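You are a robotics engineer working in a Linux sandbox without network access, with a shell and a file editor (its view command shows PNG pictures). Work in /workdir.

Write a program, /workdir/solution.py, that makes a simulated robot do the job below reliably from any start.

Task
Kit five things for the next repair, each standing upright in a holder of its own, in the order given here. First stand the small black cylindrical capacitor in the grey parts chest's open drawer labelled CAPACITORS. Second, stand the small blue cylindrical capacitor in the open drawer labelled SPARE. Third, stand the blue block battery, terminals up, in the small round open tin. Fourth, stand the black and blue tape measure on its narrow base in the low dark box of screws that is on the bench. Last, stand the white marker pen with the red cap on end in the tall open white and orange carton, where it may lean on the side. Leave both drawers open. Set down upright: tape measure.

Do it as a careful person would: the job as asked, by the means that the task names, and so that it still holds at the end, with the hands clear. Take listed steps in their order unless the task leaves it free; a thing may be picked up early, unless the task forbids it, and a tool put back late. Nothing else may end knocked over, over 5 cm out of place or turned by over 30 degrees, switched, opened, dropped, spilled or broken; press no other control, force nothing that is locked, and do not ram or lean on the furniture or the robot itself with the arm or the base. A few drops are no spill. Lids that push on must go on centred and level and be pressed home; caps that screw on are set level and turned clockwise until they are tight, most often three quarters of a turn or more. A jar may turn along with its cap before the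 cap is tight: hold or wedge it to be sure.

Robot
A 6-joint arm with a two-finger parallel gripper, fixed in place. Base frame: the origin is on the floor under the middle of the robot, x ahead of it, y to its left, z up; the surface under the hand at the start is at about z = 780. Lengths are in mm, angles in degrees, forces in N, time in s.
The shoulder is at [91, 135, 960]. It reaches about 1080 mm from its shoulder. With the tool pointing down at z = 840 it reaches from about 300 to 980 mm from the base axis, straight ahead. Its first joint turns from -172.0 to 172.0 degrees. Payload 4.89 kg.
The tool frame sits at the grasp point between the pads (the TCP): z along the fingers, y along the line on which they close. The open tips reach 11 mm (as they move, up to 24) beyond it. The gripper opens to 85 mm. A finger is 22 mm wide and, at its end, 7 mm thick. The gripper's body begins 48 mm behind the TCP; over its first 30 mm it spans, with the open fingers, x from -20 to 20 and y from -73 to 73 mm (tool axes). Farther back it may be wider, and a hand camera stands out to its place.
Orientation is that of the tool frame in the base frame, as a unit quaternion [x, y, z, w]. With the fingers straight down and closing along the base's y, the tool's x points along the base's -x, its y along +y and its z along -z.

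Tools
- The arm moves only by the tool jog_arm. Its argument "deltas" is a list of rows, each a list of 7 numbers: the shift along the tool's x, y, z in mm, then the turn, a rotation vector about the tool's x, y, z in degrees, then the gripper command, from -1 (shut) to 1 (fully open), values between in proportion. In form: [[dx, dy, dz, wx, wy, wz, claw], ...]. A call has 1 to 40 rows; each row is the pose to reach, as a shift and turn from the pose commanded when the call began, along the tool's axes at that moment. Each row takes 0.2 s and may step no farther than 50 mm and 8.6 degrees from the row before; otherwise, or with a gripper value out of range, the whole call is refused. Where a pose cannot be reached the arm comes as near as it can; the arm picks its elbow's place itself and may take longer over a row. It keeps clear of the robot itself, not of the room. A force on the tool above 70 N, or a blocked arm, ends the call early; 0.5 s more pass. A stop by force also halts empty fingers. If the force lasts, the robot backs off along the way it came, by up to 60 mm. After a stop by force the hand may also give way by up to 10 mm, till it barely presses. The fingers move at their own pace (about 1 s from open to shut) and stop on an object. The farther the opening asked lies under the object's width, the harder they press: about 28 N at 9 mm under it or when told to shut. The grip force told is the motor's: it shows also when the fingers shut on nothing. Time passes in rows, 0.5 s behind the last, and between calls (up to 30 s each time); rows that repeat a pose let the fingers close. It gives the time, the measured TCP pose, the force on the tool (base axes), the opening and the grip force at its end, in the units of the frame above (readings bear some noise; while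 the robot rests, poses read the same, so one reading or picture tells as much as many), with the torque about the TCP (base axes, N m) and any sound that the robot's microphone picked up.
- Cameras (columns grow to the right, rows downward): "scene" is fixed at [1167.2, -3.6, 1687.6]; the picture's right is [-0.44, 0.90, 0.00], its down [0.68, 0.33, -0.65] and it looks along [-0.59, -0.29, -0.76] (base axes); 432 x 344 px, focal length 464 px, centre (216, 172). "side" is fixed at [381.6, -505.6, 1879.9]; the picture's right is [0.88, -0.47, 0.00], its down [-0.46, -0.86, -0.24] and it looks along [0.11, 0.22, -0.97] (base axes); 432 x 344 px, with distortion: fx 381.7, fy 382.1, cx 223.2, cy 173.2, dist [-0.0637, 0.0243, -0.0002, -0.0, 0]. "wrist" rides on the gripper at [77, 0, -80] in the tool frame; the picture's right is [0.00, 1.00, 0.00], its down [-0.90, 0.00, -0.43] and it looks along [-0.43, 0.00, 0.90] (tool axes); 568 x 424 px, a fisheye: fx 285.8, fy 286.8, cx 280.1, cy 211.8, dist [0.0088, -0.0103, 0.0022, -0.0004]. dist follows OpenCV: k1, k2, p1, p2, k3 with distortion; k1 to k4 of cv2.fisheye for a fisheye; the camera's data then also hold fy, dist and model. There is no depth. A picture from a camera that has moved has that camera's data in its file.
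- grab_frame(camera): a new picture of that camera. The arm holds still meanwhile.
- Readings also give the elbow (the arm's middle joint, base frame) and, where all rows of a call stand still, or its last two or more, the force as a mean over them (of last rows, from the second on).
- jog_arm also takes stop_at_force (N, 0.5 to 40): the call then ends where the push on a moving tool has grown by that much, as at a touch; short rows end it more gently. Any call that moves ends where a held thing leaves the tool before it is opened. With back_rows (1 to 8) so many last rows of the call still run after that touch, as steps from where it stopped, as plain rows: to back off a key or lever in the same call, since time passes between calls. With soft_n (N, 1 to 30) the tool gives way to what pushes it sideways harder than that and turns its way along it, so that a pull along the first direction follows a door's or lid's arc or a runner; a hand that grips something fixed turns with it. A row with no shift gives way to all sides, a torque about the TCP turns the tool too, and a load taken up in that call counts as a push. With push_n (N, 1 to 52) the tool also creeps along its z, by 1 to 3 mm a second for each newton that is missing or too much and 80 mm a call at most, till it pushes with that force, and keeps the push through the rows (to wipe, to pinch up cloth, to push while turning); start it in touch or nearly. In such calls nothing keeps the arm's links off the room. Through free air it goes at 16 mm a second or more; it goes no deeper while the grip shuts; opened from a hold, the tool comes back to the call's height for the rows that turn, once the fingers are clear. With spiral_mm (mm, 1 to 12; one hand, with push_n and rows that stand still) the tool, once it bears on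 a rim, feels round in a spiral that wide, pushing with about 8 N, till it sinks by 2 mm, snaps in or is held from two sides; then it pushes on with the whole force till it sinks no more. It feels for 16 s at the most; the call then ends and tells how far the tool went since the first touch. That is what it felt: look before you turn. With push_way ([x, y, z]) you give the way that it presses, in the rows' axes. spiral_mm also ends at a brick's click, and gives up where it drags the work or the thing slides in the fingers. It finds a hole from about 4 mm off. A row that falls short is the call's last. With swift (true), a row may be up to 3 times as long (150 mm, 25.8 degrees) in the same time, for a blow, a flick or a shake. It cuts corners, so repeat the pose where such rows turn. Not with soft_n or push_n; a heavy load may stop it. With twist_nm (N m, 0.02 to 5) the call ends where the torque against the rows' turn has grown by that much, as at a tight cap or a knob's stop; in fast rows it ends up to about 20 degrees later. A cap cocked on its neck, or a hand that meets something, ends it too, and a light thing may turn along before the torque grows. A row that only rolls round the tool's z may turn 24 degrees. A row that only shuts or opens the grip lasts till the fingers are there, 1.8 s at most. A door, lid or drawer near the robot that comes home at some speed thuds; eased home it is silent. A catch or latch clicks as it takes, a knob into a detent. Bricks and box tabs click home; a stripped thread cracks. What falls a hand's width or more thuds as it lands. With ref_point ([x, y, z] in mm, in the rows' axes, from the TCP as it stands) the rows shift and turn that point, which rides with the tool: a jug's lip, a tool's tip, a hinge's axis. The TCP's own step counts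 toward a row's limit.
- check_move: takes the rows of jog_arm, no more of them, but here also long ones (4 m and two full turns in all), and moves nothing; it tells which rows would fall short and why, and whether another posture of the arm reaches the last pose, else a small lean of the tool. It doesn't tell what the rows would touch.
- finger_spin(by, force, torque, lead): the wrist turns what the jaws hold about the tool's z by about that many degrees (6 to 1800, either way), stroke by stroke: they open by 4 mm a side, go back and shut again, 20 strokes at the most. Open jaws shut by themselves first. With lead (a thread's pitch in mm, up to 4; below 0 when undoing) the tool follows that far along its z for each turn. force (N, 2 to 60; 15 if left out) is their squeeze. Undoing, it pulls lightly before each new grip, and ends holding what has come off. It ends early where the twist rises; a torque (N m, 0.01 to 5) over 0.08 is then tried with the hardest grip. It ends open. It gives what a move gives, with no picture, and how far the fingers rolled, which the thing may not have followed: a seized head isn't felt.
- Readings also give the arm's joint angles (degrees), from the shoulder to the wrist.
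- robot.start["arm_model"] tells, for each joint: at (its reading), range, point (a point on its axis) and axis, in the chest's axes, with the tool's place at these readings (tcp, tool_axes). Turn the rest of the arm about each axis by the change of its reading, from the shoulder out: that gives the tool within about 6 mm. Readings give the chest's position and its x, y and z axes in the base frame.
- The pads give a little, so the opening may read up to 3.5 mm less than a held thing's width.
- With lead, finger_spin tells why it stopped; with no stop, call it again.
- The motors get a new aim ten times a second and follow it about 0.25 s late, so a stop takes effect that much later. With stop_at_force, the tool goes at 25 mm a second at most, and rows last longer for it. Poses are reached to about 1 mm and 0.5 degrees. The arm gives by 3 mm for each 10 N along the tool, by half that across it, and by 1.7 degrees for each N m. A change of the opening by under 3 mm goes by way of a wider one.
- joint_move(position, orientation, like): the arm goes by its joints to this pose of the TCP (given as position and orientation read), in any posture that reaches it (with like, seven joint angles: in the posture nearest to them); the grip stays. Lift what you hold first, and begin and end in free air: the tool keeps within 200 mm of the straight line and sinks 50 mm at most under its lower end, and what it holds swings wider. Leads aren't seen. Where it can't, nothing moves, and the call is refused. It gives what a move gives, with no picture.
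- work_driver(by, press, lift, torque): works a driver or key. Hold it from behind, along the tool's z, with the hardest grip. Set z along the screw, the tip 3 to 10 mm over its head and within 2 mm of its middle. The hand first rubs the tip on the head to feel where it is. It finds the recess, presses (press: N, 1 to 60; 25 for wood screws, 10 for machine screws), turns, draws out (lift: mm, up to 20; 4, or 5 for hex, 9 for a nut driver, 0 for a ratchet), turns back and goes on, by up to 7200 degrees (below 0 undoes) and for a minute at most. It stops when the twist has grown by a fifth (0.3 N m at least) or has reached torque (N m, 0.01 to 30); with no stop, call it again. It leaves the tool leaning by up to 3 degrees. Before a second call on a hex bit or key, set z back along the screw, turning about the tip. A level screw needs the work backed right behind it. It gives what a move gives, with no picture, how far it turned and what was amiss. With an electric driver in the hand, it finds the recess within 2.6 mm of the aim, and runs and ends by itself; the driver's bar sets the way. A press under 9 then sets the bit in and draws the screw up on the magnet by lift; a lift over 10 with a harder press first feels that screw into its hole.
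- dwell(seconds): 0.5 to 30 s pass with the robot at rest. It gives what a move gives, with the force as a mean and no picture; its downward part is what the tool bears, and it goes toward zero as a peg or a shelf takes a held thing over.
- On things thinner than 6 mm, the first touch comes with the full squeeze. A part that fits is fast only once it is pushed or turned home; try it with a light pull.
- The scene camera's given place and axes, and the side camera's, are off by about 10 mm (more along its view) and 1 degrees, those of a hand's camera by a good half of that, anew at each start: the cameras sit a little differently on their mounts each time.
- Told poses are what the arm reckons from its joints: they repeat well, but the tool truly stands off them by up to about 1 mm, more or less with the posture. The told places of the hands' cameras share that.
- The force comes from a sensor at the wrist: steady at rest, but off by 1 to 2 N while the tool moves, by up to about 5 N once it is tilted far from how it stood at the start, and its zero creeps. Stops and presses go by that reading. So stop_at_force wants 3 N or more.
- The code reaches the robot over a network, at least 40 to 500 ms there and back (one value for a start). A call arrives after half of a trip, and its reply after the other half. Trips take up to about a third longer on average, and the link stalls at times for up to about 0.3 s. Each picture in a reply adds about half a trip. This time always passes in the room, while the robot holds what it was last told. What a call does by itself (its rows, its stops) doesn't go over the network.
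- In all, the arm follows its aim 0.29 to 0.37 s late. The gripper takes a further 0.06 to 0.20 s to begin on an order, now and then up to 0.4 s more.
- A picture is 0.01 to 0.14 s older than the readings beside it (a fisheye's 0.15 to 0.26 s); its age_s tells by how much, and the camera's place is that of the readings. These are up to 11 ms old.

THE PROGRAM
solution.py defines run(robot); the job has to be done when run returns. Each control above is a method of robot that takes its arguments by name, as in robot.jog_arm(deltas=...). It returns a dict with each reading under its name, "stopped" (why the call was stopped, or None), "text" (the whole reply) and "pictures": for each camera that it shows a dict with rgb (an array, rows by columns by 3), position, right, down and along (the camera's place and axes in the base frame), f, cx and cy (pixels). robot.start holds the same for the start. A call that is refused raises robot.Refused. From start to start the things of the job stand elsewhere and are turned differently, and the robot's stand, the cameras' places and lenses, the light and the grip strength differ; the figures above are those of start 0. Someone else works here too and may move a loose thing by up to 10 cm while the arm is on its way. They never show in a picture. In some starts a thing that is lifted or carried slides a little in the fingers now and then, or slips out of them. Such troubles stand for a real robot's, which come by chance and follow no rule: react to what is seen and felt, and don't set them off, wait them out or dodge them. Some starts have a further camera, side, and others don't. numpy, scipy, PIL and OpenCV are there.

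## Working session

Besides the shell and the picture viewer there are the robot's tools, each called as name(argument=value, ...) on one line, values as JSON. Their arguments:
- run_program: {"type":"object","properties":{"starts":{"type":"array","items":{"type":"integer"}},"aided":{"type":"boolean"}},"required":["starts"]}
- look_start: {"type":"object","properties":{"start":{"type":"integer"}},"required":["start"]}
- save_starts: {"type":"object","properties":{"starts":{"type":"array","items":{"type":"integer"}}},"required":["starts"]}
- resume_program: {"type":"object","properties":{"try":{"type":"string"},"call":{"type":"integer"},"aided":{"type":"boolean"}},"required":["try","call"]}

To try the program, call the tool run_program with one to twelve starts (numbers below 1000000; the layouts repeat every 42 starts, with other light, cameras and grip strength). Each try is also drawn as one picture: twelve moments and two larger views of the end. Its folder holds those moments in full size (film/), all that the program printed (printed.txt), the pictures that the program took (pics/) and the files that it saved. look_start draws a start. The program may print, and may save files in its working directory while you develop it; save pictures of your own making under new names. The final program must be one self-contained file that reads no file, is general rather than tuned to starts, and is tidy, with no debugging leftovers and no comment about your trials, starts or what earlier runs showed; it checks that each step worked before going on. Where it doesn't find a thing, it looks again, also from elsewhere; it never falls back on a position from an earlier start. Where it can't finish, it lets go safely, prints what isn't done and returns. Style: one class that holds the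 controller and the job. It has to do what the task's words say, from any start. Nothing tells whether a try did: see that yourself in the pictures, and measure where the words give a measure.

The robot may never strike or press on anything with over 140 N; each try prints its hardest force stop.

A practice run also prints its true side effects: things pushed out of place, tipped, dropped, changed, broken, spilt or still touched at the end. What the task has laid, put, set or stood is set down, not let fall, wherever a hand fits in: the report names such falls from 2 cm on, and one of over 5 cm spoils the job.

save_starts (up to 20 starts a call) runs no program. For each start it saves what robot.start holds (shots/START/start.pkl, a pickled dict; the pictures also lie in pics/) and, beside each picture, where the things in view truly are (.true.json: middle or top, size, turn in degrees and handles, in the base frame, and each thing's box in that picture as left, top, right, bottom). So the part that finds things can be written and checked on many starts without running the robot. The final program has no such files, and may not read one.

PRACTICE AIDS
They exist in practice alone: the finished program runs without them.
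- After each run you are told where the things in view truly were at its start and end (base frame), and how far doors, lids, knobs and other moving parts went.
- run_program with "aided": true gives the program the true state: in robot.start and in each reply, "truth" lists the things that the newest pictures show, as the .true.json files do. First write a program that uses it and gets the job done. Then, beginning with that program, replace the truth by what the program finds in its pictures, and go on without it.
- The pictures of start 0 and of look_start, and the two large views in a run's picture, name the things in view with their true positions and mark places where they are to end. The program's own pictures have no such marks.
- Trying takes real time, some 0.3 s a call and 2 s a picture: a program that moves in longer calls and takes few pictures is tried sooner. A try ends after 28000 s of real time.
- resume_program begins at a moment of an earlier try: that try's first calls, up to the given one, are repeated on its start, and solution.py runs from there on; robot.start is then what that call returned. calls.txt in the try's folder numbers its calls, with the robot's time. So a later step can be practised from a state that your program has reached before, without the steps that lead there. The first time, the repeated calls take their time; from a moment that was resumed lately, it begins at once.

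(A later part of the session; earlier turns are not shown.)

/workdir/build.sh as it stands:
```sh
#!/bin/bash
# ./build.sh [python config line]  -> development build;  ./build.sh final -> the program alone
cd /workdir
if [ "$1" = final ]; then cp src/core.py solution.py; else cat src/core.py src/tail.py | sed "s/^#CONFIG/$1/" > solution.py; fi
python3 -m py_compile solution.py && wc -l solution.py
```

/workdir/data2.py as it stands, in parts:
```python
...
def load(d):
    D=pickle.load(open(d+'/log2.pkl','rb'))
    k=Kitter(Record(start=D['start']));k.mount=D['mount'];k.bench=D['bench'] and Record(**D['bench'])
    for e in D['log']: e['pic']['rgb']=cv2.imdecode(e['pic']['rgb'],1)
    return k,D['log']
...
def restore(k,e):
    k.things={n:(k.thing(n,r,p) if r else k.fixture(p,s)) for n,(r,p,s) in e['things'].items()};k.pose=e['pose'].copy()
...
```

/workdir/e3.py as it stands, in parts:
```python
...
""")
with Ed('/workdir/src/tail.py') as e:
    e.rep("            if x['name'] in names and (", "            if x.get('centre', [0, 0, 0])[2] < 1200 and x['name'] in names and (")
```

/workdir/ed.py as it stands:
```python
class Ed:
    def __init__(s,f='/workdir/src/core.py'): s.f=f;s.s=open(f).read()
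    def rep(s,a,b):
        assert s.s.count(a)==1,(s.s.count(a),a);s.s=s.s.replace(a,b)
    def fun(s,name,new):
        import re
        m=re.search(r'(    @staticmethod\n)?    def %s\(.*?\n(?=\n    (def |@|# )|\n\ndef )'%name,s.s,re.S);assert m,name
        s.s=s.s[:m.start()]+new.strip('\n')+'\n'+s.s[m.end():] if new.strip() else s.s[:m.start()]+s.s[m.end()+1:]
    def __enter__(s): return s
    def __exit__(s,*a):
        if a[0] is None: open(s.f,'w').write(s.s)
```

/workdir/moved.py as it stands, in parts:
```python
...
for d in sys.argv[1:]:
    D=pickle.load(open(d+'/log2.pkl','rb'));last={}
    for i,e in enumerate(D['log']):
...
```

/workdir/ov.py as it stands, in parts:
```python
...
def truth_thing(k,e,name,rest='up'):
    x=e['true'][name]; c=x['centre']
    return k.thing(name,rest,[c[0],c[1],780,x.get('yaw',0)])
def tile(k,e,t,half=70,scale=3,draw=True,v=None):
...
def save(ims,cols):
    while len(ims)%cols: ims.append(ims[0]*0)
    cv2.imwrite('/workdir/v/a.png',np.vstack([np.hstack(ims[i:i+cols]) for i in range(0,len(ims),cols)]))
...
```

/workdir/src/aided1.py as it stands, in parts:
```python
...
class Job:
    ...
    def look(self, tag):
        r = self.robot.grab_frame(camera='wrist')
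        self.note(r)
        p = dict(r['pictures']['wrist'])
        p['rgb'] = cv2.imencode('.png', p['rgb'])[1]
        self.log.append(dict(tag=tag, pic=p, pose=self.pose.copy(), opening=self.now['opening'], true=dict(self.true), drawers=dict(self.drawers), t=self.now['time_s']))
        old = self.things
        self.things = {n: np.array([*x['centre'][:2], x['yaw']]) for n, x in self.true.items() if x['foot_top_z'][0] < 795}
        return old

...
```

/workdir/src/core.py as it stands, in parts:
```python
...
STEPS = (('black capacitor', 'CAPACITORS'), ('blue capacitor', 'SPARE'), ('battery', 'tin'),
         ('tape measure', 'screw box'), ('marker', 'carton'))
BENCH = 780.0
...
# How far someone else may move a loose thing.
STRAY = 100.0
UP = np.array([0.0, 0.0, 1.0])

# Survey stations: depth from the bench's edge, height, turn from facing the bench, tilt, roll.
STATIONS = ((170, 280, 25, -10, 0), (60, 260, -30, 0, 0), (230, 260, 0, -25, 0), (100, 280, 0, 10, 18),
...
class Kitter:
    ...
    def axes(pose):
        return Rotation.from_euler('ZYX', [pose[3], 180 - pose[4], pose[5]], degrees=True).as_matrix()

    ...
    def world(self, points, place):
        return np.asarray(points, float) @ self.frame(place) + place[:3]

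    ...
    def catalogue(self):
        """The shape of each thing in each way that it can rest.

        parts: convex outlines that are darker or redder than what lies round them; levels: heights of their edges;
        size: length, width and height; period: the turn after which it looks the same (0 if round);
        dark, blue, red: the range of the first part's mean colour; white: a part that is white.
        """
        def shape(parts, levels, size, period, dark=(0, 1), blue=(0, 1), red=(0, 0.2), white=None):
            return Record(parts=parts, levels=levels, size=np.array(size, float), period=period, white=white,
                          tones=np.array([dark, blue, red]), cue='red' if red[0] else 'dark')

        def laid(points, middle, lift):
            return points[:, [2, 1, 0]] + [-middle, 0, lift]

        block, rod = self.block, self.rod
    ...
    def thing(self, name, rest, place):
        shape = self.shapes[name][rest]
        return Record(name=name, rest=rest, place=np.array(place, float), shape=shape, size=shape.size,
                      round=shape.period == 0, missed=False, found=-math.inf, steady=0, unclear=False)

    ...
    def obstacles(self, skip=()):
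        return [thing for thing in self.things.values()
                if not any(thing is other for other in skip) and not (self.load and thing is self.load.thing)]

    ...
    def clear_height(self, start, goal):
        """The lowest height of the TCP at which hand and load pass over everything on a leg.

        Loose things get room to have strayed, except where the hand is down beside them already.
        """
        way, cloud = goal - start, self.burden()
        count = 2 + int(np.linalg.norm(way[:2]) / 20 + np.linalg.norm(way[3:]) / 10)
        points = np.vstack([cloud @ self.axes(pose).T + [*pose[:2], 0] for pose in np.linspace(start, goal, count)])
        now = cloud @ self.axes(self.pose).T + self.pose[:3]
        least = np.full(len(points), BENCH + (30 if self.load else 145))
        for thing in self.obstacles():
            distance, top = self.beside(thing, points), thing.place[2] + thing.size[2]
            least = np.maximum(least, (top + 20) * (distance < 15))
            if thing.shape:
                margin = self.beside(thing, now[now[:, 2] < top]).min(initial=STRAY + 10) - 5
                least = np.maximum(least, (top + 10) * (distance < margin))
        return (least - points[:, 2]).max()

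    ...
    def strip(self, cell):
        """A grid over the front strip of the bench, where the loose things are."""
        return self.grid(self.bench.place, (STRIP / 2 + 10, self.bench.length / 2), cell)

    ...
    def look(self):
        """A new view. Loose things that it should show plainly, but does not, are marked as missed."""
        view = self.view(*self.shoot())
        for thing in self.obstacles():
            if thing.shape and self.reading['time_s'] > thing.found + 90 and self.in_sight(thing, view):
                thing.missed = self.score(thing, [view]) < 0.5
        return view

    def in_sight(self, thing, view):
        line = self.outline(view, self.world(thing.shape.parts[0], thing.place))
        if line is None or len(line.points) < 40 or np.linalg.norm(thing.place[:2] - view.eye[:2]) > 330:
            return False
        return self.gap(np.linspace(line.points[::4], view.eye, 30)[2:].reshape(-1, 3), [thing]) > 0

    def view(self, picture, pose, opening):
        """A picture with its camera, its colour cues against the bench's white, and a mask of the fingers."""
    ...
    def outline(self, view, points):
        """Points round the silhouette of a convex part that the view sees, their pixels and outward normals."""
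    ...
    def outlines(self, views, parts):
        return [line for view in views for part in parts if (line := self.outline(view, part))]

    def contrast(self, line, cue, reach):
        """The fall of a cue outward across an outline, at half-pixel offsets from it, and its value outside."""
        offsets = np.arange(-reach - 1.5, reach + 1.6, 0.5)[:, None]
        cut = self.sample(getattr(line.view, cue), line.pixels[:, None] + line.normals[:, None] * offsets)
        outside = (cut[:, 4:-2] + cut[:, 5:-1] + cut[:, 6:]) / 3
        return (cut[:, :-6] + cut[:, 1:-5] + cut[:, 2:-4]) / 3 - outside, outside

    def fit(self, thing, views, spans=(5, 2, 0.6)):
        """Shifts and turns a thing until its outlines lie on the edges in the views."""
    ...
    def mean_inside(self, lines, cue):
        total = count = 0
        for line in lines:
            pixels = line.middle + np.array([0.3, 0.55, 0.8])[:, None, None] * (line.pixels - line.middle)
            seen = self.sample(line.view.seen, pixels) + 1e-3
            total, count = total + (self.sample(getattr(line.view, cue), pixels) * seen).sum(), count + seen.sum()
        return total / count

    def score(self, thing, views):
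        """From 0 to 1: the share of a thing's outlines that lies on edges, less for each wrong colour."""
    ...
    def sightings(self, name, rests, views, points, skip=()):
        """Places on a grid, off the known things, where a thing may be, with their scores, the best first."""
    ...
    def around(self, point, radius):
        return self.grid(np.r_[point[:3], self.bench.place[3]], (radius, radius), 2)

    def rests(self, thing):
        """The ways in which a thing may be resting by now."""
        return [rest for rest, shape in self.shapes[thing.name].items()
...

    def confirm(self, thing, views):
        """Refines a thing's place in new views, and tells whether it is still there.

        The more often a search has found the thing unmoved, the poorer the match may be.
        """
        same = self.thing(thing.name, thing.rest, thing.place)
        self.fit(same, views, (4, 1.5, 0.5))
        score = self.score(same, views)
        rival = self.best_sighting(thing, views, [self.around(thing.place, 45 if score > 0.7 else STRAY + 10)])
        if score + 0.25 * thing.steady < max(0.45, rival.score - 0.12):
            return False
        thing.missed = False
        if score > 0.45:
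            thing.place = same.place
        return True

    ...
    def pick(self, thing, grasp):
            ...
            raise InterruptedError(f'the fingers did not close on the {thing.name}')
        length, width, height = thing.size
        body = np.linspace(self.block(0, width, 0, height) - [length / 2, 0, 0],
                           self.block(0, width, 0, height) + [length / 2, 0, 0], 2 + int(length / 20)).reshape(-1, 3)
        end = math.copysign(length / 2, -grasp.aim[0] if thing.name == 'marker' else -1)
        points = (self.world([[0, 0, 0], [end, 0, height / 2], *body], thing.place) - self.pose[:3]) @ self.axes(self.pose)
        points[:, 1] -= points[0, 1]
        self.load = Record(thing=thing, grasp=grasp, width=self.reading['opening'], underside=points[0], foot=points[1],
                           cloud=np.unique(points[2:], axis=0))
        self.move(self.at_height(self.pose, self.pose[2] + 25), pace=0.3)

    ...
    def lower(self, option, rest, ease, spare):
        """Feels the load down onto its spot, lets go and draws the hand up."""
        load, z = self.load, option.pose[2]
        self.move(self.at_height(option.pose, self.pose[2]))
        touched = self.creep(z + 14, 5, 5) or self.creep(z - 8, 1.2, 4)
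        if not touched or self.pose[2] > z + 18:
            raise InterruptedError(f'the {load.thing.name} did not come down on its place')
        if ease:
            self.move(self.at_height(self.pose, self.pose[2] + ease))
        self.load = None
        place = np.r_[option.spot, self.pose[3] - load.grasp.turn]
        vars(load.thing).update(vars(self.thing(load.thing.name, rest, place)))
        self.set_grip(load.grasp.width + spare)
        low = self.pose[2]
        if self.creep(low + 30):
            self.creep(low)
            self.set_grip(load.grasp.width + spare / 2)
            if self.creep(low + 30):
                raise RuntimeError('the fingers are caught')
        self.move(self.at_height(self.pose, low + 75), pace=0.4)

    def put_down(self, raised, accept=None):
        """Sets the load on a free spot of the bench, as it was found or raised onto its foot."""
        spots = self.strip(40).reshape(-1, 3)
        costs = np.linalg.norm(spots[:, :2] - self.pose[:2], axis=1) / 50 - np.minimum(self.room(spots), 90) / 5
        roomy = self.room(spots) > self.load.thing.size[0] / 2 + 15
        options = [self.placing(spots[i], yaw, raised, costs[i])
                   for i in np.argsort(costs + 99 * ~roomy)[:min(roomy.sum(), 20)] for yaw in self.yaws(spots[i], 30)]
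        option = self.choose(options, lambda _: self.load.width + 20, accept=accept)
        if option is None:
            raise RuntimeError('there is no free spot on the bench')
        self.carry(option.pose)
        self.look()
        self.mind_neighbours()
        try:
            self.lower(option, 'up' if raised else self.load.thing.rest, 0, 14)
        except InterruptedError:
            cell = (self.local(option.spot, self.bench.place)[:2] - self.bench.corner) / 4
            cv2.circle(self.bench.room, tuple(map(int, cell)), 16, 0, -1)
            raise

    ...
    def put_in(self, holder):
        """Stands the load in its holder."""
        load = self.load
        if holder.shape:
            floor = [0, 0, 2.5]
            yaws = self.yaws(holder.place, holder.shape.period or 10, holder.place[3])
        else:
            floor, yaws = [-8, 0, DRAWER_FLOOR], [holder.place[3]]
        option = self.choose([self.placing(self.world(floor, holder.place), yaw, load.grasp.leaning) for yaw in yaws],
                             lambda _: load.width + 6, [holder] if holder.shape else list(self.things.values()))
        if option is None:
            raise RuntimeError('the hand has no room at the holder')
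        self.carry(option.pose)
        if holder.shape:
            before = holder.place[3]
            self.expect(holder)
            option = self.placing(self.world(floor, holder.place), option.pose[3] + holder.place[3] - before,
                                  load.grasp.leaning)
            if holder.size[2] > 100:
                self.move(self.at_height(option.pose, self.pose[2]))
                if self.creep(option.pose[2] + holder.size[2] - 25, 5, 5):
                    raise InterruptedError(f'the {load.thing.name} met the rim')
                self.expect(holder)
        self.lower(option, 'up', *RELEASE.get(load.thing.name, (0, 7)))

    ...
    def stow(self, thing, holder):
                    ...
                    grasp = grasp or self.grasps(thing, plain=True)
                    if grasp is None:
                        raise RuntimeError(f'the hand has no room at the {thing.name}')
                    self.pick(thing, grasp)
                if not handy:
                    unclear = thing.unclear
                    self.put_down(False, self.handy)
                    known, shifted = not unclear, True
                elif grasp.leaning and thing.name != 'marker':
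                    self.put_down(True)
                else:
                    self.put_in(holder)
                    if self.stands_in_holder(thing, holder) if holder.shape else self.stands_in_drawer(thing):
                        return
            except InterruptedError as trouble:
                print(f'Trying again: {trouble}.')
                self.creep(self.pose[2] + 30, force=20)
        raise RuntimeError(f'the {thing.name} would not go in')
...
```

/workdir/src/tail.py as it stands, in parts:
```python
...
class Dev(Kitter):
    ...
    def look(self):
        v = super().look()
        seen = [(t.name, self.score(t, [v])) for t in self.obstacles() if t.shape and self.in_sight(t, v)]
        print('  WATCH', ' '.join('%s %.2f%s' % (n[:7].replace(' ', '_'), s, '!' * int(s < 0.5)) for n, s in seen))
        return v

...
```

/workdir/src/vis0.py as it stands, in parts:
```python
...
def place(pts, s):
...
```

View /workdir/v/a.png

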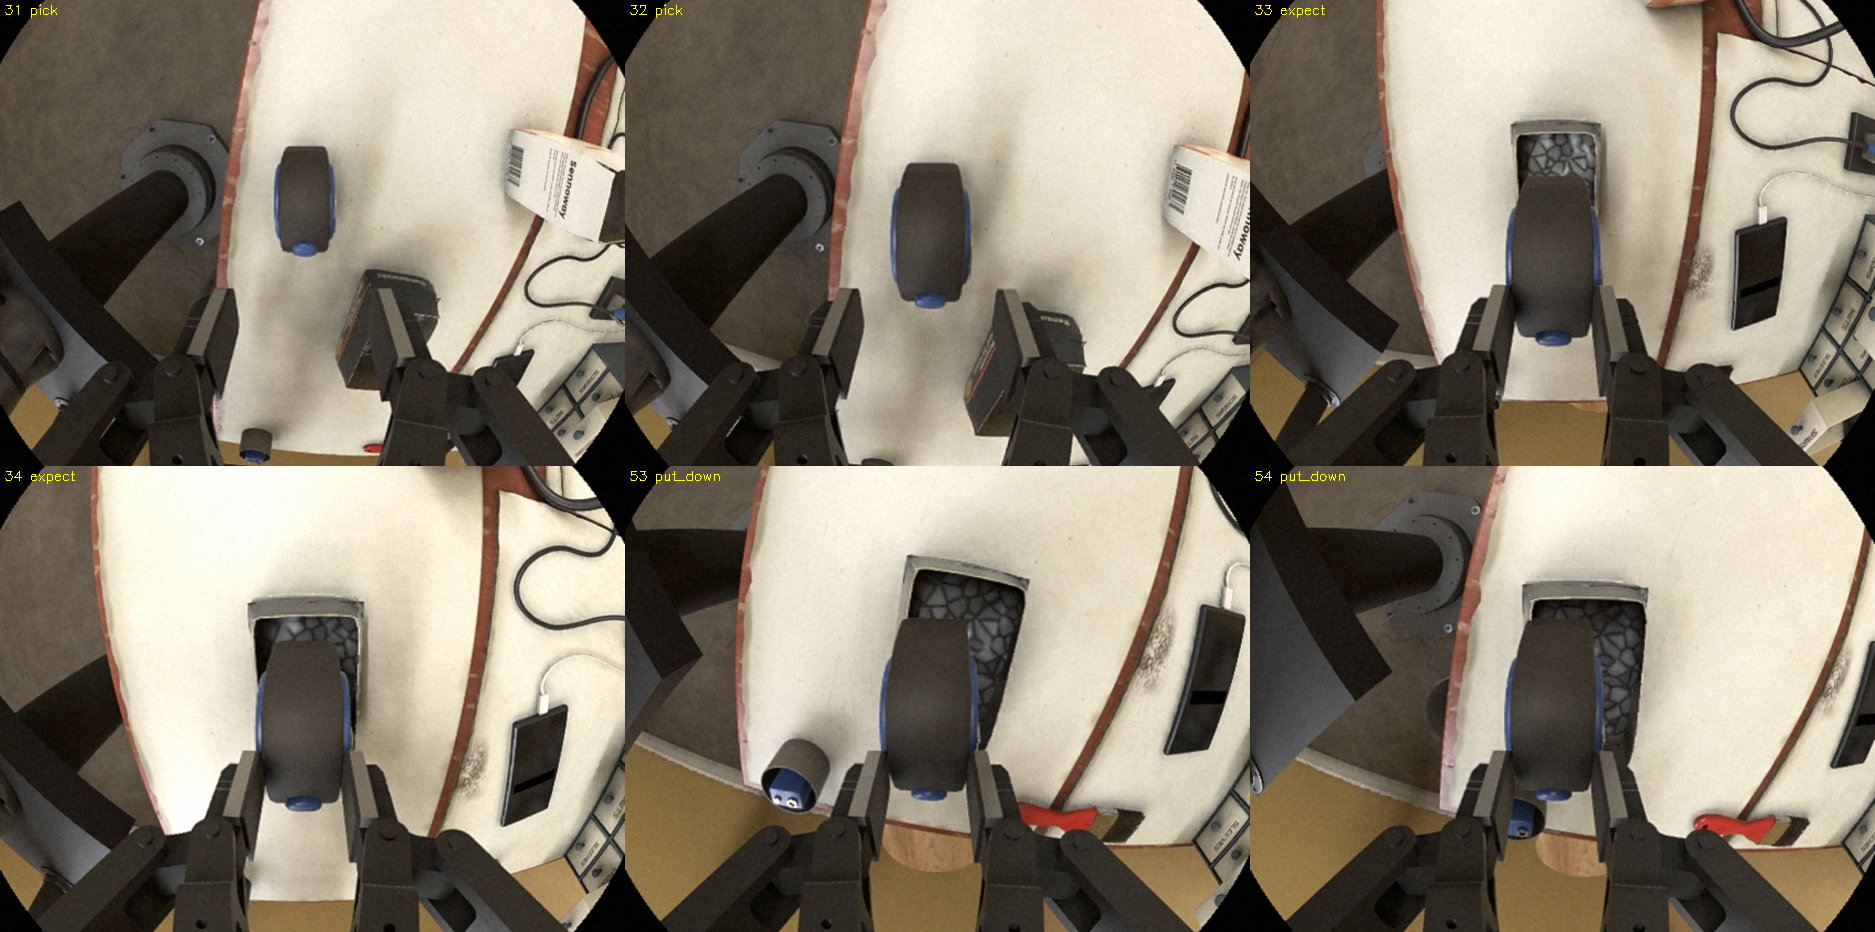

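```bash
cd /workdir && cat > t18.py <<'EOF'
from ov import *
k,L=load('runs/017_start7')
for i in (32,33,34,40,52,53,54):
    e=L[i];x=e['true']['tape measure'];print(i,e['pose'],x['centre'],x['tilt'],x['yaw'],x.get('foot_top_z'),e['pose'][2]-x['centre'][2])
import collections
D=collections.defaultdict(list)
for d in sorted(glob.glob('runs/01[567]_*')):
    P=pickle.load(open(d+'/log2.pkl','rb'))['log']
    last=None
    for e in P:
        if e['cloud'] is not None and e['tag'] in('expect','put_in','put_down') and e['current'] in e['true']:
            x=e['true'][e['current']];c=(e['cloud'].max(0)+e['cloud'].min(0))/2
            off=(np.array(x['centre'])-e['pose'][:3])@k.axes(e['pose'])-c
            if np.linalg.norm(off)<60 and (last is None or np.linalg.norm(off-last)>2): D[e['current']].append((d[5:].replace('_start',':'),off[[0,2]].round().astype(int).tolist(),x['tilt']))
            last=off
for n,v in D.items(): print(n,[a for a in v if np.abs(a[1]).max()>3],len(v))
EOF
python3 t18.py; cat > t19.py <<'EOF'
import re,glob,collections
D=collections.defaultdict(list)
for d in sorted(glob.glob('/workdir/runs/01[567]_*')):
    name=None
    for l in open(d+'/printed.txt'):
        if l.startswith('LOWER'):
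            name=l[6:l.index('[')].strip();z=float(l[l.index('[')+1:].split()[2])
        elif name and 'lower creep' in l and 'stopped' in l:
            D[name].append(round(float(l[l.index('[')+1:].split()[2])-z));name=None
for n,v in D.items(): print(n,sorted(v))
EOF
python3 t19.py
```

```text
32 [ 494.14  -74.19  894.69 -122.85    0.04   -0.11] [495.0, -74.0, 813.0] 1 -123.0 [780.0, 847.0] 81.69248917270215
33 [ 484.9  -228.57  974.24 -135.45    0.13    0.14] [485.0, -229.0, 920.0] 1 -135.0 [886.0, 954.0] 54.2367519042939
34 [ 484.76 -225.84  918.39 -135.97   -0.09   -0.22] [485.0, -226.0, 864.0] 0 -136.0 [830.0, 897.0] 54.38675190429399
40 [ 485.08 -226.89  917.91 -135.29   -0.11    0.05] [485.0, -226.0, 863.0] 0 -135.0 [830.0, 897.0] 54.91175190429385
52 [ 485.04 -226.97  917.99 -135.73    0.11   -0.05] [485.0, -227.0, 864.0] 0 -135.0 [830.0, 897.0] 53.9867519042939
53 [ 355.17 -338.82  908.01 -120.13    0.01   -0.13] [361.0, -332.0, 854.0] 14 -120.0 [812.0, 896.0] 54.008453193989
54 [ 298.79 -281.79  905.07 -119.95   -0.05   -0.03] [304.0, -275.0, 851.0] 14 -120.0 [809.0, 893.0] 54.073503808587816
battery [('016:2', [0, 4], 0), ('017:16', [0, 7], 1)] 24
tape measure [('017:10', [0, 4], 1), ('017:12', [1, 8], 0), ('017:14', [2, 6], 1), ('017:7', [0, 24], 1), ('017:7', [9, 23], 14)] 10
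marker [('015:13', [-2, 6], 94)] 18
blue capacitor [('016:26', [2, 4], 179), ('016:26', [5, 0], 90), ('016:26', [-4, -3], 2)] 3
black capacitor [('017:12', [-3, -4], 0)] 1
black capacitor [0, 0, 0, 0, 0, 0, 0, 0, 0, 1, 1, 1, 1, 1, 1, 1, 1, 1, 1, 1, 1, 1, 2, 4, 5]
blue capacitor [-1, 0, 0, 0, 0, 0, 0, 0, 0, 0, 0, 0, 0, 1, 1, 1, 1, 1, 1, 1, 1, 1, 1, 2, 2, 3, 11]
battery [-2, -1, -1, -1, -1, -1, -1, -1, -1, -1, -1, -1, -1, -1, -1, -1, -1, -1, -1, -1, -1, 0, 0, 0, 3, 6]
tape measure [0, 0, 0, 0, 0, 1, 1, 1, 1, 1, 1, 1, 1, 1, 1, 1, 3, 4, 4, 6, 6, 7, 8, 8, 24, 24, 24, 24, 24, 24, 24, 24, 24, 24, 24, 24, 24, 24, 24, 24, 25, 25, 25, 25, 33, 33]
marker [-1, -1, -1, 0, 0, 0, 0, 0, 0, 0, 0, 0, 0, 0, 0, 0, 0, 0, 0, 0, 0, 0, 0, 0, 0, 0, 0, 0, 0, 0, 0, 1, 1, 1, 1, 1, 1, 1, 1, 1, 1, 3, 4, 7]
```

```bash
cd /workdir && cat > t20.py <<'EOF'
from ov import *
k,L=load('runs/017_start14');ims=[]
for i,e in enumerate(L):
    if e['tag']=='look_round' and np.linalg.norm(e['pose'][:2]-[691,-36])<70 and len(ims)<3 or i>len(L)-4 or (e['tag']=='expect' and e['current']=='marker'):
        t=truth_thing(k,e,'carton','filled' if i>len(L)-4 else 'up');v=view(k,e);k.fit(t,[v]);main=k.outlines([v],[k.world(t.shape.parts[0],t.place)])
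        print(i,e['tag'],'%.2f'%k.score(t,[v]),[round(float(k.mean_inside(main,c)),2) for c in ('dark','blue','red')])
        t.size=np.array([0,0,230]);ims.append(tile(k,e,t,110,1.7,v=v))
for i,e in enumerate(L):
    if e['tag']=='pick' and e['current']=='marker':
        t=truth_thing(k,e,'marker','side');v=view(k,e);s=k.score(t,[v])
        if s<.2: t.place[3]+=180;s=k.score(t,[v])
        if s<.7 and len(ims)<10: print(i,s);ims.append(tile(k,e,t,110,1.7,v=v))
save(ims,5)
EOF
python3 t20.py;  grep -v '^$' runs/017_start10/printed.txt | awk '/PICK marker/{f=1} f' | cut -c1-150 | sed -n 1,20p | grep -vE "SEE|BEST|WATCH"
```

```text
21 look_round 0.78 [0.81, 0.0, 0.15]
22 look_round 0.80 [0.73, 0.0, 0.09]
23 look_round 0.84 [0.74, 0.0, 0.11]
68 expect 0.91 [0.71, 0.0, 0.11]
69 expect 0.85 [0.76, 0.0, 0.15]
73 look_round 0.73 [0.47, 0.0, 0.48]
74 look_round 0.72 [0.4, 0.0, 0.49]
75 look_round 0.76 [0.36, 0.0, 0.53]
64 0.49463832914438655
PICK marker side [767.5 142.9 807.4 -18.2   0.    0. ] 38.0 gap 180.5
    t288.0 travel move [767.3 143.1 948.3 -18.2   0.1  -0. ] off [-0.1  0.1 -0.7] F [-0.1, -0.5, 0.3] w 38.3  
  PIC 37 pick
  CONFIRM marker True 0.84 by [ 0.8 -0.5  0.5] ERR [-0.8 -1.6] 0.4 tilt 0
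    t289.9 pick move [768.  142.3 948.  -17.7   0.1  -0. ] off [-0.3 -0.1 -0.3] F [-0.4, 0.0, 0.4] w 38.3  
    t294.4 pick creep [767.9 142.3 857.4 -17.5   0.   -0. ] off [-0.1 -0.1 -0. ] F [-0.6, 0.4, 0.7] w 38.3  
    t295.7 pick move [767.7 142.2 857.4 -17.4   0.   -0. ] off [-0.1 -0.1 -0.1] F [-0.3, -0.3, 0.8] w 38.3  
  PIC 38 pick
  CONFIRM marker True 0.78 by [ 0.4 -0.1  0. ] ERR [-0.4 -1.7] 0.4 tilt 0
    t297.5 pick move [768.4 142.5 857.3 -17.7  -0.    0. ] off [-0.1  0.2 -0.1] F [0.0, 0.2, 0.1] w 38.3  
    t300.2 pick creep [768.1 142.3 807.5 -17.8  -0.    0. ] off [-0.4 -0.1  0.1] F [-0.1, 0.2, 0.9] w 38.3  
    t302.1 pick set_grip [767.9 142.3 807.6 -17.8  -0.    0. ] off [-0.2 -0.1  0. ] F [0.2, 0.2, 1.0] w 0.0  
    t304.0 pick set_grip [767.8 142.2 807.6 -17.8  -0.    0. ] off [-0.1 -0.   0.1] F [-0.6, 0.2, 1.1] w 38.0  
Trying again: the fingers did not close on the marker.
```

View /workdir/v/a.png

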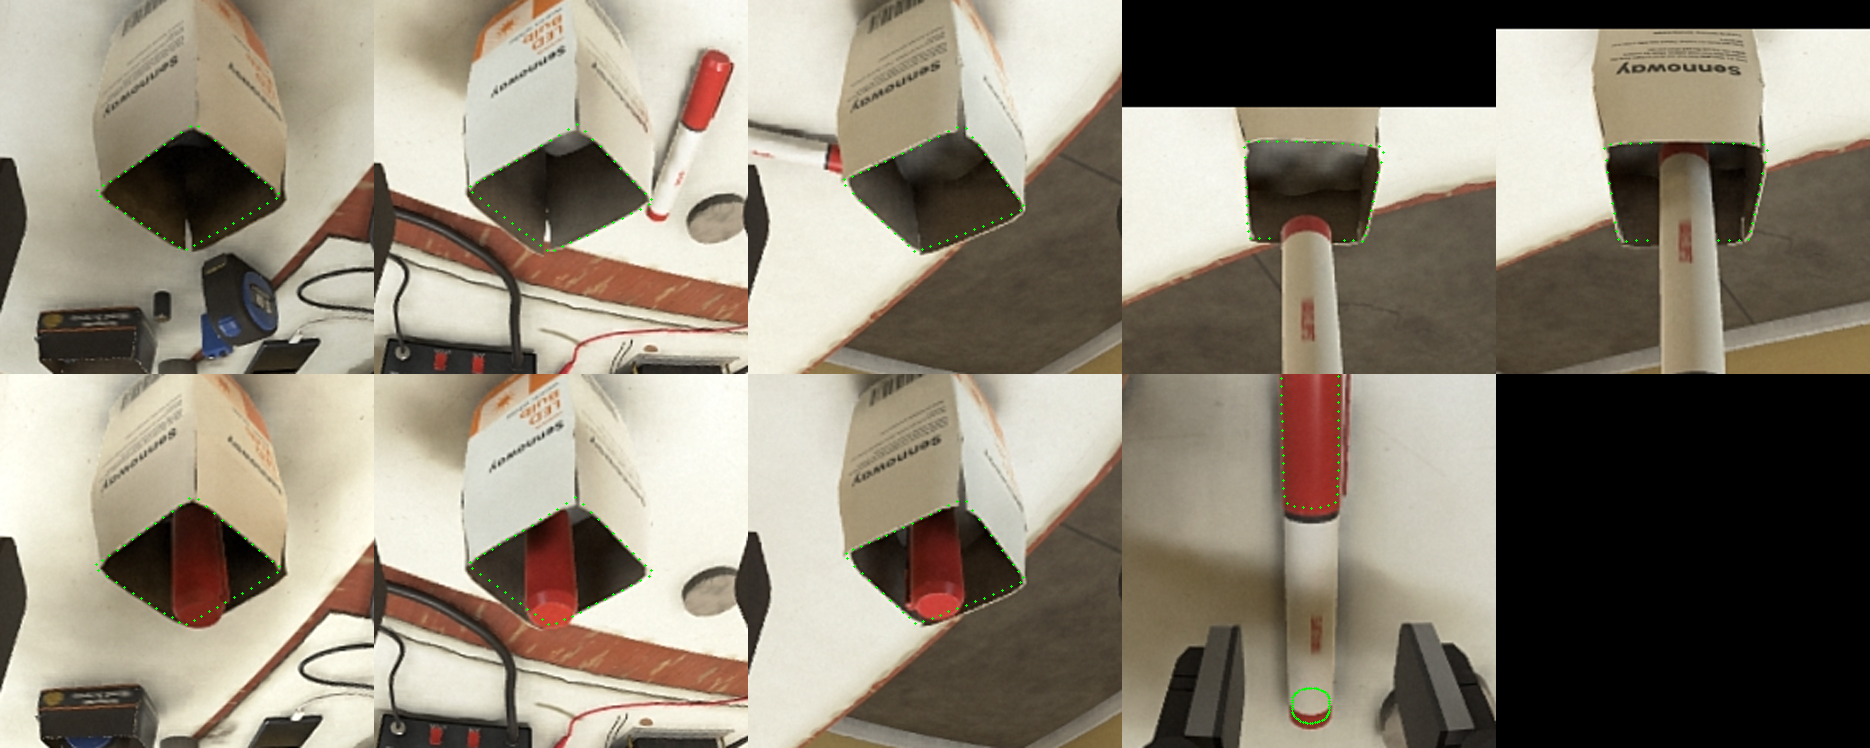

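```bash
cd /workdir && cat > e4.py <<'EOF'
from ed import Ed
with Ed() as e:
    e.rep("""            fall, outside = self.contrast(line, shape.cue, 1)
""", """            pixel = np.linalg.norm(line.points - line.view.eye, axis=1).mean() / line.view.focal[0]
            fall, outside = self.contrast(line, shape.cue, max(1, round(2 * self.TOL * shape.slack / pixel) / 2))
""")
    e.rep("tones=np.array([dark, blue, red]), cue='red' if red[0] else 'dark')", "tones=np.array([dark, blue, red]), cue='red' if red[0] else 'dark',\n                          slack=0.6 + min(max(size), 100) / 110)")
    e.rep("    def __init__(self, robot):", "    TOL = 1\n\n    def __init__(self, robot):")
    e.rep("                self.fit(thing, views)\n", "                self.fit(thing, views, (5, 4, 2, 0.6))\n")
    e.rep("def fit(self, thing, views, spans=(5, 2, 0.6)):", "def fit(self, thing, views, spans):")
EOF
python3 e4.py; cat > t21.py <<'EOF'
from ov import *
import collections,multiprocessing as mp
cv2.setNumThreads(1)
def job(d):
    k,L=load(d);R=[]
    for i,e in enumerate(L):
        if e['tag'] not in('pick','expect') or not e['current']: continue
        n=e['current'] if e['tag']=='pick' else dict(STEPS)[e['current']]
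        restore(k,e)
        t=k.things[n];x=e['true'].get(n)
        if x is None or np.linalg.norm(t.place[:2]-x['centre'][:2])>8: continue
        if d.endswith('start7') and i>35: continue
        v=view(k,e);k.fit(t,[v],(4,1.5,.5));k.TOL=1
        ri=[s for s in k.sightings(n,k.rests(t),[v],k.around(t.place,110),[t]) if np.linalg.norm(s.place[:2]-t.place[:2])>14 or s.rest!=t.rest]
        row=[]
        for tol in (0,1,1.5):
            k.TOL=tol
            def sc(s):
                ls=k.outlines([v],[k.world(p,s.place) for p in s.shape.parts]);return k.score(s,[v])*min(sum(len(l.points) for l in ls)/len(s.shape.parts)/38,1)
            row+=[k.score(t,[v]),max([sc(s) for s in ri[:8]],default=0)]
        R.append((n,d,i,row))
    return R
if __name__=='__main__':
    R=sum(mp.Pool(2).map(job,sorted(glob.glob('runs/01[67]_*'))),[]);pickle.dump(R,open('t21.pkl','wb'))
    for n in sorted({r[0] for r in R}):
        A=np.array([r[3] for r in R if r[0]==n])
        print(n,len(A))
        for j in range(3): print('   true',np.percentile(A[:,2*j],[0,10,50]),'rival',np.percentile(A[:,2*j+1],[50,90,100]),'margin',np.percentile(A[:,2*j]-A[:,2*j+1],[0,10,50]))
EOF
time python3 t21.py
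```

```text
battery 44
   true [0.79 0.9  0.96] rival [0.7  0.77 0.82] margin [0.13 0.19 0.25]
   true [0.79 0.93 0.97] rival [0.71 0.79 0.84] margin [0.14 0.18 0.24]
   true [0.82 0.93 0.98] rival [0.75 0.81 0.88] margin [0.11 0.16 0.22]
black capacitor 48
   true [0.68 0.94 0.99] rival [0.69 0.8  0.91] margin [0.02 0.16 0.29]
   true [0.68 0.96 1.  ] rival [0.71 0.82 0.96] margin [0.01 0.15 0.28]
   true [0.68 0.96 1.  ] rival [0.73 0.88 1.  ] margin [-0.    0.1   0.26]
blue capacitor 50
   true [0.9  0.97 1.  ] rival [0.72 0.86 0.97] margin [0.03 0.12 0.26]
   true [0.9  0.98 1.  ] rival [0.74 0.89 0.99] margin [0.01 0.08 0.25]
   true [0.9  0.99 1.  ] rival [0.79 0.91 1.  ] margin [0.   0.07 0.21]
carton 32
   true [0.72 0.79 0.86] rival [0.55 0.64 0.75] margin [0.16 0.2  0.28]
   true [0.82 0.86 0.93] rival [0.6  0.69 0.85] margin [0.12 0.2  0.34]
   true [0.88 0.92 0.97] rival [0.65 0.75 0.87] margin [0.04 0.2  0.3 ]
marker 82
   true [0.46 0.77 0.88] rival [0.44 0.63 0.77] margin [-0.12  0.19  0.5 ]
   true [0.49 0.8  0.91] rival [0.46 0.63 0.77] margin [-0.14  0.21  0.49]
   true [0.5  0.8  0.93] rival [0.49 0.63 0.82] margin [-0.13  0.2   0.49]
screw box 20
   true [0.85 0.87 0.92] rival [0.43 0.51 0.56] margin [0.31 0.41 0.48]
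   true [0.88 0.92 0.95] rival [0.47 0.53 0.56] margin [0.32 0.41 0.48]
   true [0.91 0.94 0.97] rival [0.5  0.56 0.58] margin [0.32 0.41 0.49]
tape measure 44
   true [0.65 0.76 0.83] rival [0.46 0.51 0.55] margin [0.19 0.31 0.38]
   true [0.67 0.78 0.84] rival [0.49 0.56 0.63] margin [0.17 0.29 0.37]
   true [0.69 0.78 0.87] rival [0.52 0.6  0.71] margin [0.14 0.27 0.36]
tin 18
   true [0.77 0.81 0.91] rival [0.48 0.51 0.53] margin [0.23 0.34 0.44]
   true [0.79 0.83 0.92] rival [0.5  0.55 0.59] margin [0.22 0.31 0.42]
   true [0.81 0.86 0.93] rival [0.53 0.59 0.67] margin [0.25 0.27 0.39]
real	1m29.455s
user	2m41.546s
sys	0m1.174s
```

```bash
cd /workdir && cat > e5.py <<'EOF'
from ed import Ed
with Ed() as e:
    e.rep("round(2 * self.TOL * shape.slack / pixel)", "round(2 * shape.slack / pixel)")
    e.rep("    TOL = 1\n\n", "")
    e.rep("slack=0.6 + min(max(size), 100) / 110", "slack=0.7 + min(max(size), 100) / 90")
    e.rep("""        dark, blue, red: the range of the first part's mean colour; white: a part that is white.
""", """        dark, blue, red: the range of the first part's mean colour; white: a part that is white;
        slack: how far a true edge may lie from the outline.
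""")
    e.rep("""STRAY = 100.0
""", """STRAY = 100.0
# How far a thing can slide down in the fingers and still be held.
SLIDE = 28.0
""")
    e.rep("""        least = np.full(len(points), BENCH + (30 if self.load else 145))
""", """        least = np.full(len(points), BENCH + (SLIDE + 3 if self.load else 145))
""")
    e.rep("(top + 20) * (distance < 15))", "(top + (SLIDE + 4 if self.load else 20)) * (distance < 15))")
    e.rep("if not touched or self.pose[2] > z + 18:", "if not touched or self.pose[2] > z + SLIDE + 1:")
    e.rep("""                thing.missed = self.score(thing, [view]) < 0.5
""", """                same = self.thing(thing.name, thing.rest, thing.place)
                self.fit(same, [view], (3, 1))
                thing.missed = self.score(same, [view]) < 0.55
""")
    e.rep("""                           cloud=np.unique(points[2:], axis=0))""", """                           cloud=np.unique(points[2:], axis=0), misses=0)""")
    e.rep("""            raise InterruptedError(f'the {load.thing.name} did not come down on its place')
""", """            load.misses += 1
            raise InterruptedError(f'the {load.thing.name} did not come down on its place')
""")
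    e.rep("""                    raise InterruptedError(f'the {load.thing.name} met the rim')
""", """                    load.misses += 1
                    raise InterruptedError(f'the {load.thing.name} met the rim')
""")
    e.rep("""                elif grasp.leaning and thing.name != 'marker':
""", """                elif self.load.misses > 2:
                    self.put_down(False)
                elif grasp.leaning and thing.name != 'marker':
""")
with Ed('/workdir/src/tail.py') as e:
    e.rep("""        seen = [(t.name, self.score(t, [v])) for t in self.obstacles() if t.shape and self.in_sight(t, v)]
        print('  WATCH', ' '.join('%s %.2f%s' % (n[:7].replace(' ', '_'), s, '!' * int(s < 0.5)) for n, s in seen))
""", """        seen = [(t.name, self.score(t, [v]), t.missed) for t in self.obstacles() if t.shape and self.in_sight(t, v)]
        print('  WATCH', ' '.join('%s %.2f%s' % (n[:7].replace(' ', '_'), s, '!' * int(m)) for n, s, m in seen))
""")
EOF
python3 e5.py && ./build.sh; for d in 017_start3 017_start12 017_start14 016_start26 016_start3; do grep -B12 "seemed to have" runs/$d/printed.txt | grep -E "PIC|WATCH" | head -0; grep -B1 "WATCH.*!" runs/$d/printed.txt | grep -v '^--' | paste - - | head -4; echo; done
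```

```text
1278 solution.py
  PIC 18 pick	  WATCH screw_b 0.49! blue_ca 0.95
  PIC 33 look_round	  WATCH screw_b 0.94 tape_me 0.36!
  PIC 36 look_round	  WATCH tin 0.80 tape_me 0.12!
  PIC 37 look_round	  WATCH tin 0.98 tape_me 0.07!

  PIC 19 look_round	  WATCH battery 1.00 black_c 0.00! tin 0.92 carton 0.93 blue_ca 0.73
  PIC 20 look_round	  WATCH screw_b 0.83 battery 0.98 black_c 0.00! tin 0.86 carton 0.92 blue_ca 0.91
  PIC 21 look_round	  WATCH screw_b 0.79 black_c 0.00! tin 0.98
  PIC 25 look_round	  WATCH black_c 1.00 blue_ca 0.36!

  PIC 16 look_round	  WATCH carton 0.36!
  PIC 21 look_round	  WATCH carton 0.15! marker 0.78
  PIC 26 look_round	  WATCH carton 0.22! marker 0.77
  PIC 44 look_round	  WATCH screw_b 1.00 tape_me 0.04!

  PIC 19 look_round	  WATCH blue_ca 0.00! tape_me 0.84 screw_b 0.84
  PIC 20 look_round	  WATCH blue_ca 0.05! tape_me 0.91 screw_b 0.91 battery 0.88
  PIC 21 look_round	  WATCH blue_ca 0.38! screw_b 0.69 battery 0.99
  PIC 28 look_round	  WATCH blue_ca 0.00! tin 0.91

  PIC 16 look_round	  WATCH black_c 0.12! tin 0.80 tape_me 0.87
  PIC 17 look_round	  WATCH black_c 0.24! screw_b 0.89 blue_ca 0.97
  PIC 18 look_round	  WATCH black_c 0.25! battery 1.00 screw_b 0.85 blue_ca 0.94 tape_me 0.55
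  PIC 26 pick	  WATCH battery 0.94 tape_me 0.48!
```

run_program(starts=[7,18,21,22,23,24,25,27,28,29], aided=true)

```text
start 7: the program ran to its end; ended at 499 s after 209 calls; force stops 0; side effects: none; picture: runs/018_start7/film.png
truly, at the start (base frame, mm): capacitor middle [414.0, -148.0, 798.0], turned 103.0 degrees; capacitors drawer top [693.0, -537.0, 900.0], turned -135.0 degrees; capacitor middle [388.0, -169.0, 798.0], turned -125.0 degrees; spare drawer top [559.0, -672.0, 900.0], turned -135.0 degrees; block battery middle [555.0, -163.0, 804.0], turned -32.0 degrees; small tin middle [225.0, -349.0, 799.0], turned -158.0 degrees; tape measure middle [495.0, -74.0, 813.0], turned -123.0 degrees; box of wood screws middle [486.0, -227.0, 806.0], turned 45.0 degrees; marker pen middle [774.0, 219.0, 789.0], turned 82.0 degrees; light bulb box middle [687.0, -158.0, 839.0], turned 150.0 degrees; wooden stand middle [1811.0, 661.0, 415.0], turned -76.0 degrees
truly, at the end (base frame, mm): capacitor middle [688.0, -531.0, 919.0], turned 118.0 degrees; capacitors drawer top [693.0, -537.0, 900.0], turned -135.0 degrees; capacitor middle [554.0, -666.0, 919.0], turned -118.0 degrees; spare drawer top [559.0, -672.0, 900.0], turned -135.0 degrees; block battery middle [225.0, -349.0, 806.0], turned -36.0 degrees; small tin middle [225.0, -349.0, 799.0], turned -158.0 degrees; tape measure middle [486.0, -227.0, 816.0], turned -136.0 degrees; box of wood screws middle [486.0, -227.0, 806.0], turned 45.0 degrees; marker pen middle [687.0, -157.0, 850.0], turned -144.0 degrees; light bulb box middle [687.0, -158.0, 839.0], turned 150.0 degrees; wooden stand middle [1811.0, 661.0, 415.0], turned -76.0 degrees; air gun hose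 middle [828.0, -200.0, 811.0]; iron cord middle [772.0, -292.0, 788.0]; charging plug middle [616.0, -401.0, 784.0], turned 150.0 degrees; alcohol spray bottle trigger middle [883.0, -388.0, 960.0], turned to -0.0 degrees (shut 0.0, open 20.0); iron heat knob middle [950.0, -254.0, 848.0], turned to 0.0 degrees (shut 0.0, open 270.0)
truly, parts that move: air heat knob turns from 0 (shut) to 270 (open) degrees: 0 at the start, 0 to 0 on the way, 0 at the end; air flow knob turns from 0 (shut) to 270 (open) degrees: 135 at the start, 135 to 135 on the way, 135 at the end; iron heat knob turns from 0 (shut) to 270 (open) degrees: 0 at the start, 0 to 0 on the way, 0 at the end; air switch turns from -12 (shut) to 12 (open) degrees: -12 at the start, -12 to -12 on the way, -12 at the end; alcohol spray bottle trigger turns from 0 (shut) to 20 (open) degrees: -0 at the start, -0 to -0 on the way, -0 at the end; right bench drawer slides from 0 (shut) to 300 (open) mm: 0 at the start, 0 to 0 on the way, 0 at the end; capacitors drawer slides from 0 (shut) to 105 (open) mm: 105 at the start, 105 to 105 on the way, 105 at the end; spare drawer slides from 0 (shut) to 105 (open) mm: 105 at the start, 104.9 to 105 on the way, 104.9 at the end























































































































































































































































































































































































































































































































































































































































































































































































































































































































































































































































































































































































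










































































































































































































































































































































































































































































































































































































































































































































































































































































































































































































































































































































































































































































































































































































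.

start 18: the program ran to its end; ended at 145 s after 52 calls; force stops 0; side effects: none; picture: runs/018_start18/film.png
truly, at the start (base frame, mm): capacitor middle [314.0, -445.0, 798.0], turned 49.0 degrees; capacitors drawer top [729.0, -572.0, 900.0], turned -135.0 degrees; capacitor middle [352.0, -276.0, 798.0], turned -57.0 degrees; spare drawer top [594.0, -707.0, 900.0], turned -135.0 degrees; block battery middle [446.0, -131.0, 804.0], turned 12.0 degrees; small tin middle [388.0, -411.0, 799.0], turned -19.0 degrees; tape measure middle [608.0, -36.0, 813.0], turned 35.0 degrees; box of wood screws middle [552.0, -153.0, 806.0], turned 32.0 degrees; marker pen middle [733.0, 99.0, 789.0], turned 26.0 degrees; light bulb box middle [682.0, -216.0, 839.0], turned 85.0 degrees; wooden stand middle [1846.0, 626.0, 415.0], turned -76.0 degrees; paint brush middle [445.0, -579.0, 787.0], turned -47.0 degrees; mobile phone middle [612.0, -505.0, 784.0], turned 150.0 degrees; charging plug middle [652.0, -436.0, 784.0], turned 150.0 degrees
truly, at the end (base frame, mm): capacitor middle [441.0, -309.0, 798.0], turned 37.0 degrees; capacitors drawer top [729.0, -572.0, 900.0], turned -135.0 degrees; capacitor middle [352.0, -276.0, 798.0], turned -57.0 degrees; spare drawer top [594.0, -707.0, 900.0], turned -135.0 degrees; block battery middle [446.0, -131.0, 804.0], turned 12.0 degrees; small tin middle [388.0, -411.0, 799.0], turned -19.0 degrees; tape measure middle [608.0, -36.0, 813.0], turned 35.0 degrees; box of wood screws middle [552.0, -153.0, 806.0], turned 32.0 degrees; marker pen middle [733.0, 99.0, 789.0], turned 26.0 degrees; light bulb box middle [682.0, -216.0, 839.0], turned 85.0 degrees; right bench drawer middle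 [535.0, -287.0, 666.0], slid to 0.0 (shut 0.0, open 300.0); mobile phone middle [612.0, -505.0, 784.0], turned 150.0 degrees; paint brush middle [445.0, -579.0, 787.0], turned -47.0 degrees; iron cord middle [807.0, -327.0, 788.0]; capacitors drawer middle [739.0, -583.0, 913.0], slid to 105.0 (shut 0.0, open 105.0); spare drawer middle [605.0, -718.0, 913.0], slid to 105.0 (shut 0.0, open 105.0)
truly, parts that move: air heat knob turns from 0 (shut) to 270 (open) degrees: 0 at the start, 0 to 0 on the way, 0 at the end; air flow knob turns from 0 (shut) to 270 (open) degrees: 135 at the start, 135 to 135 on the way, 135 at the end; iron heat knob turns from 0 (shut) to 270 (open) degrees: 0 at the start, 0 to 0 on the way, 0 at the end; air switch turns from -12 (shut) to 12 (open) degrees: -12 at the start, -12 to -12 on the way, -12 at the end; alcohol spray bottle trigger turns from 0 (shut) to 20 (open) degrees: -0 at the start, -0 to -0 on the way, -0 at the end; right bench drawer slides from 0 (shut) to 300 (open) mm: 0 at the start, 0 to 0 on the way, 0 at the end; capacitors drawer slides from 0 (shut) to 105 (open) mm: 105 at the start, 105 to 105 on the way, 105 at the end; spare drawer slides from 0 (shut) to 105 (open) mm: 105 at the start, 105 to 105 on the way, 105 at the end



























































































































































































































































































































































































































































































































































































































































































































































































































































































































































































































































































































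






































































































































































































































































































































































































































































































































































































































































































































































































































































































































































































































































































































































































































































































































































































































































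.

start 21: the program ran to its end; ended at 136 s after 46 calls; force stops 0; side effects: none; picture: runs/018_start21/film.png
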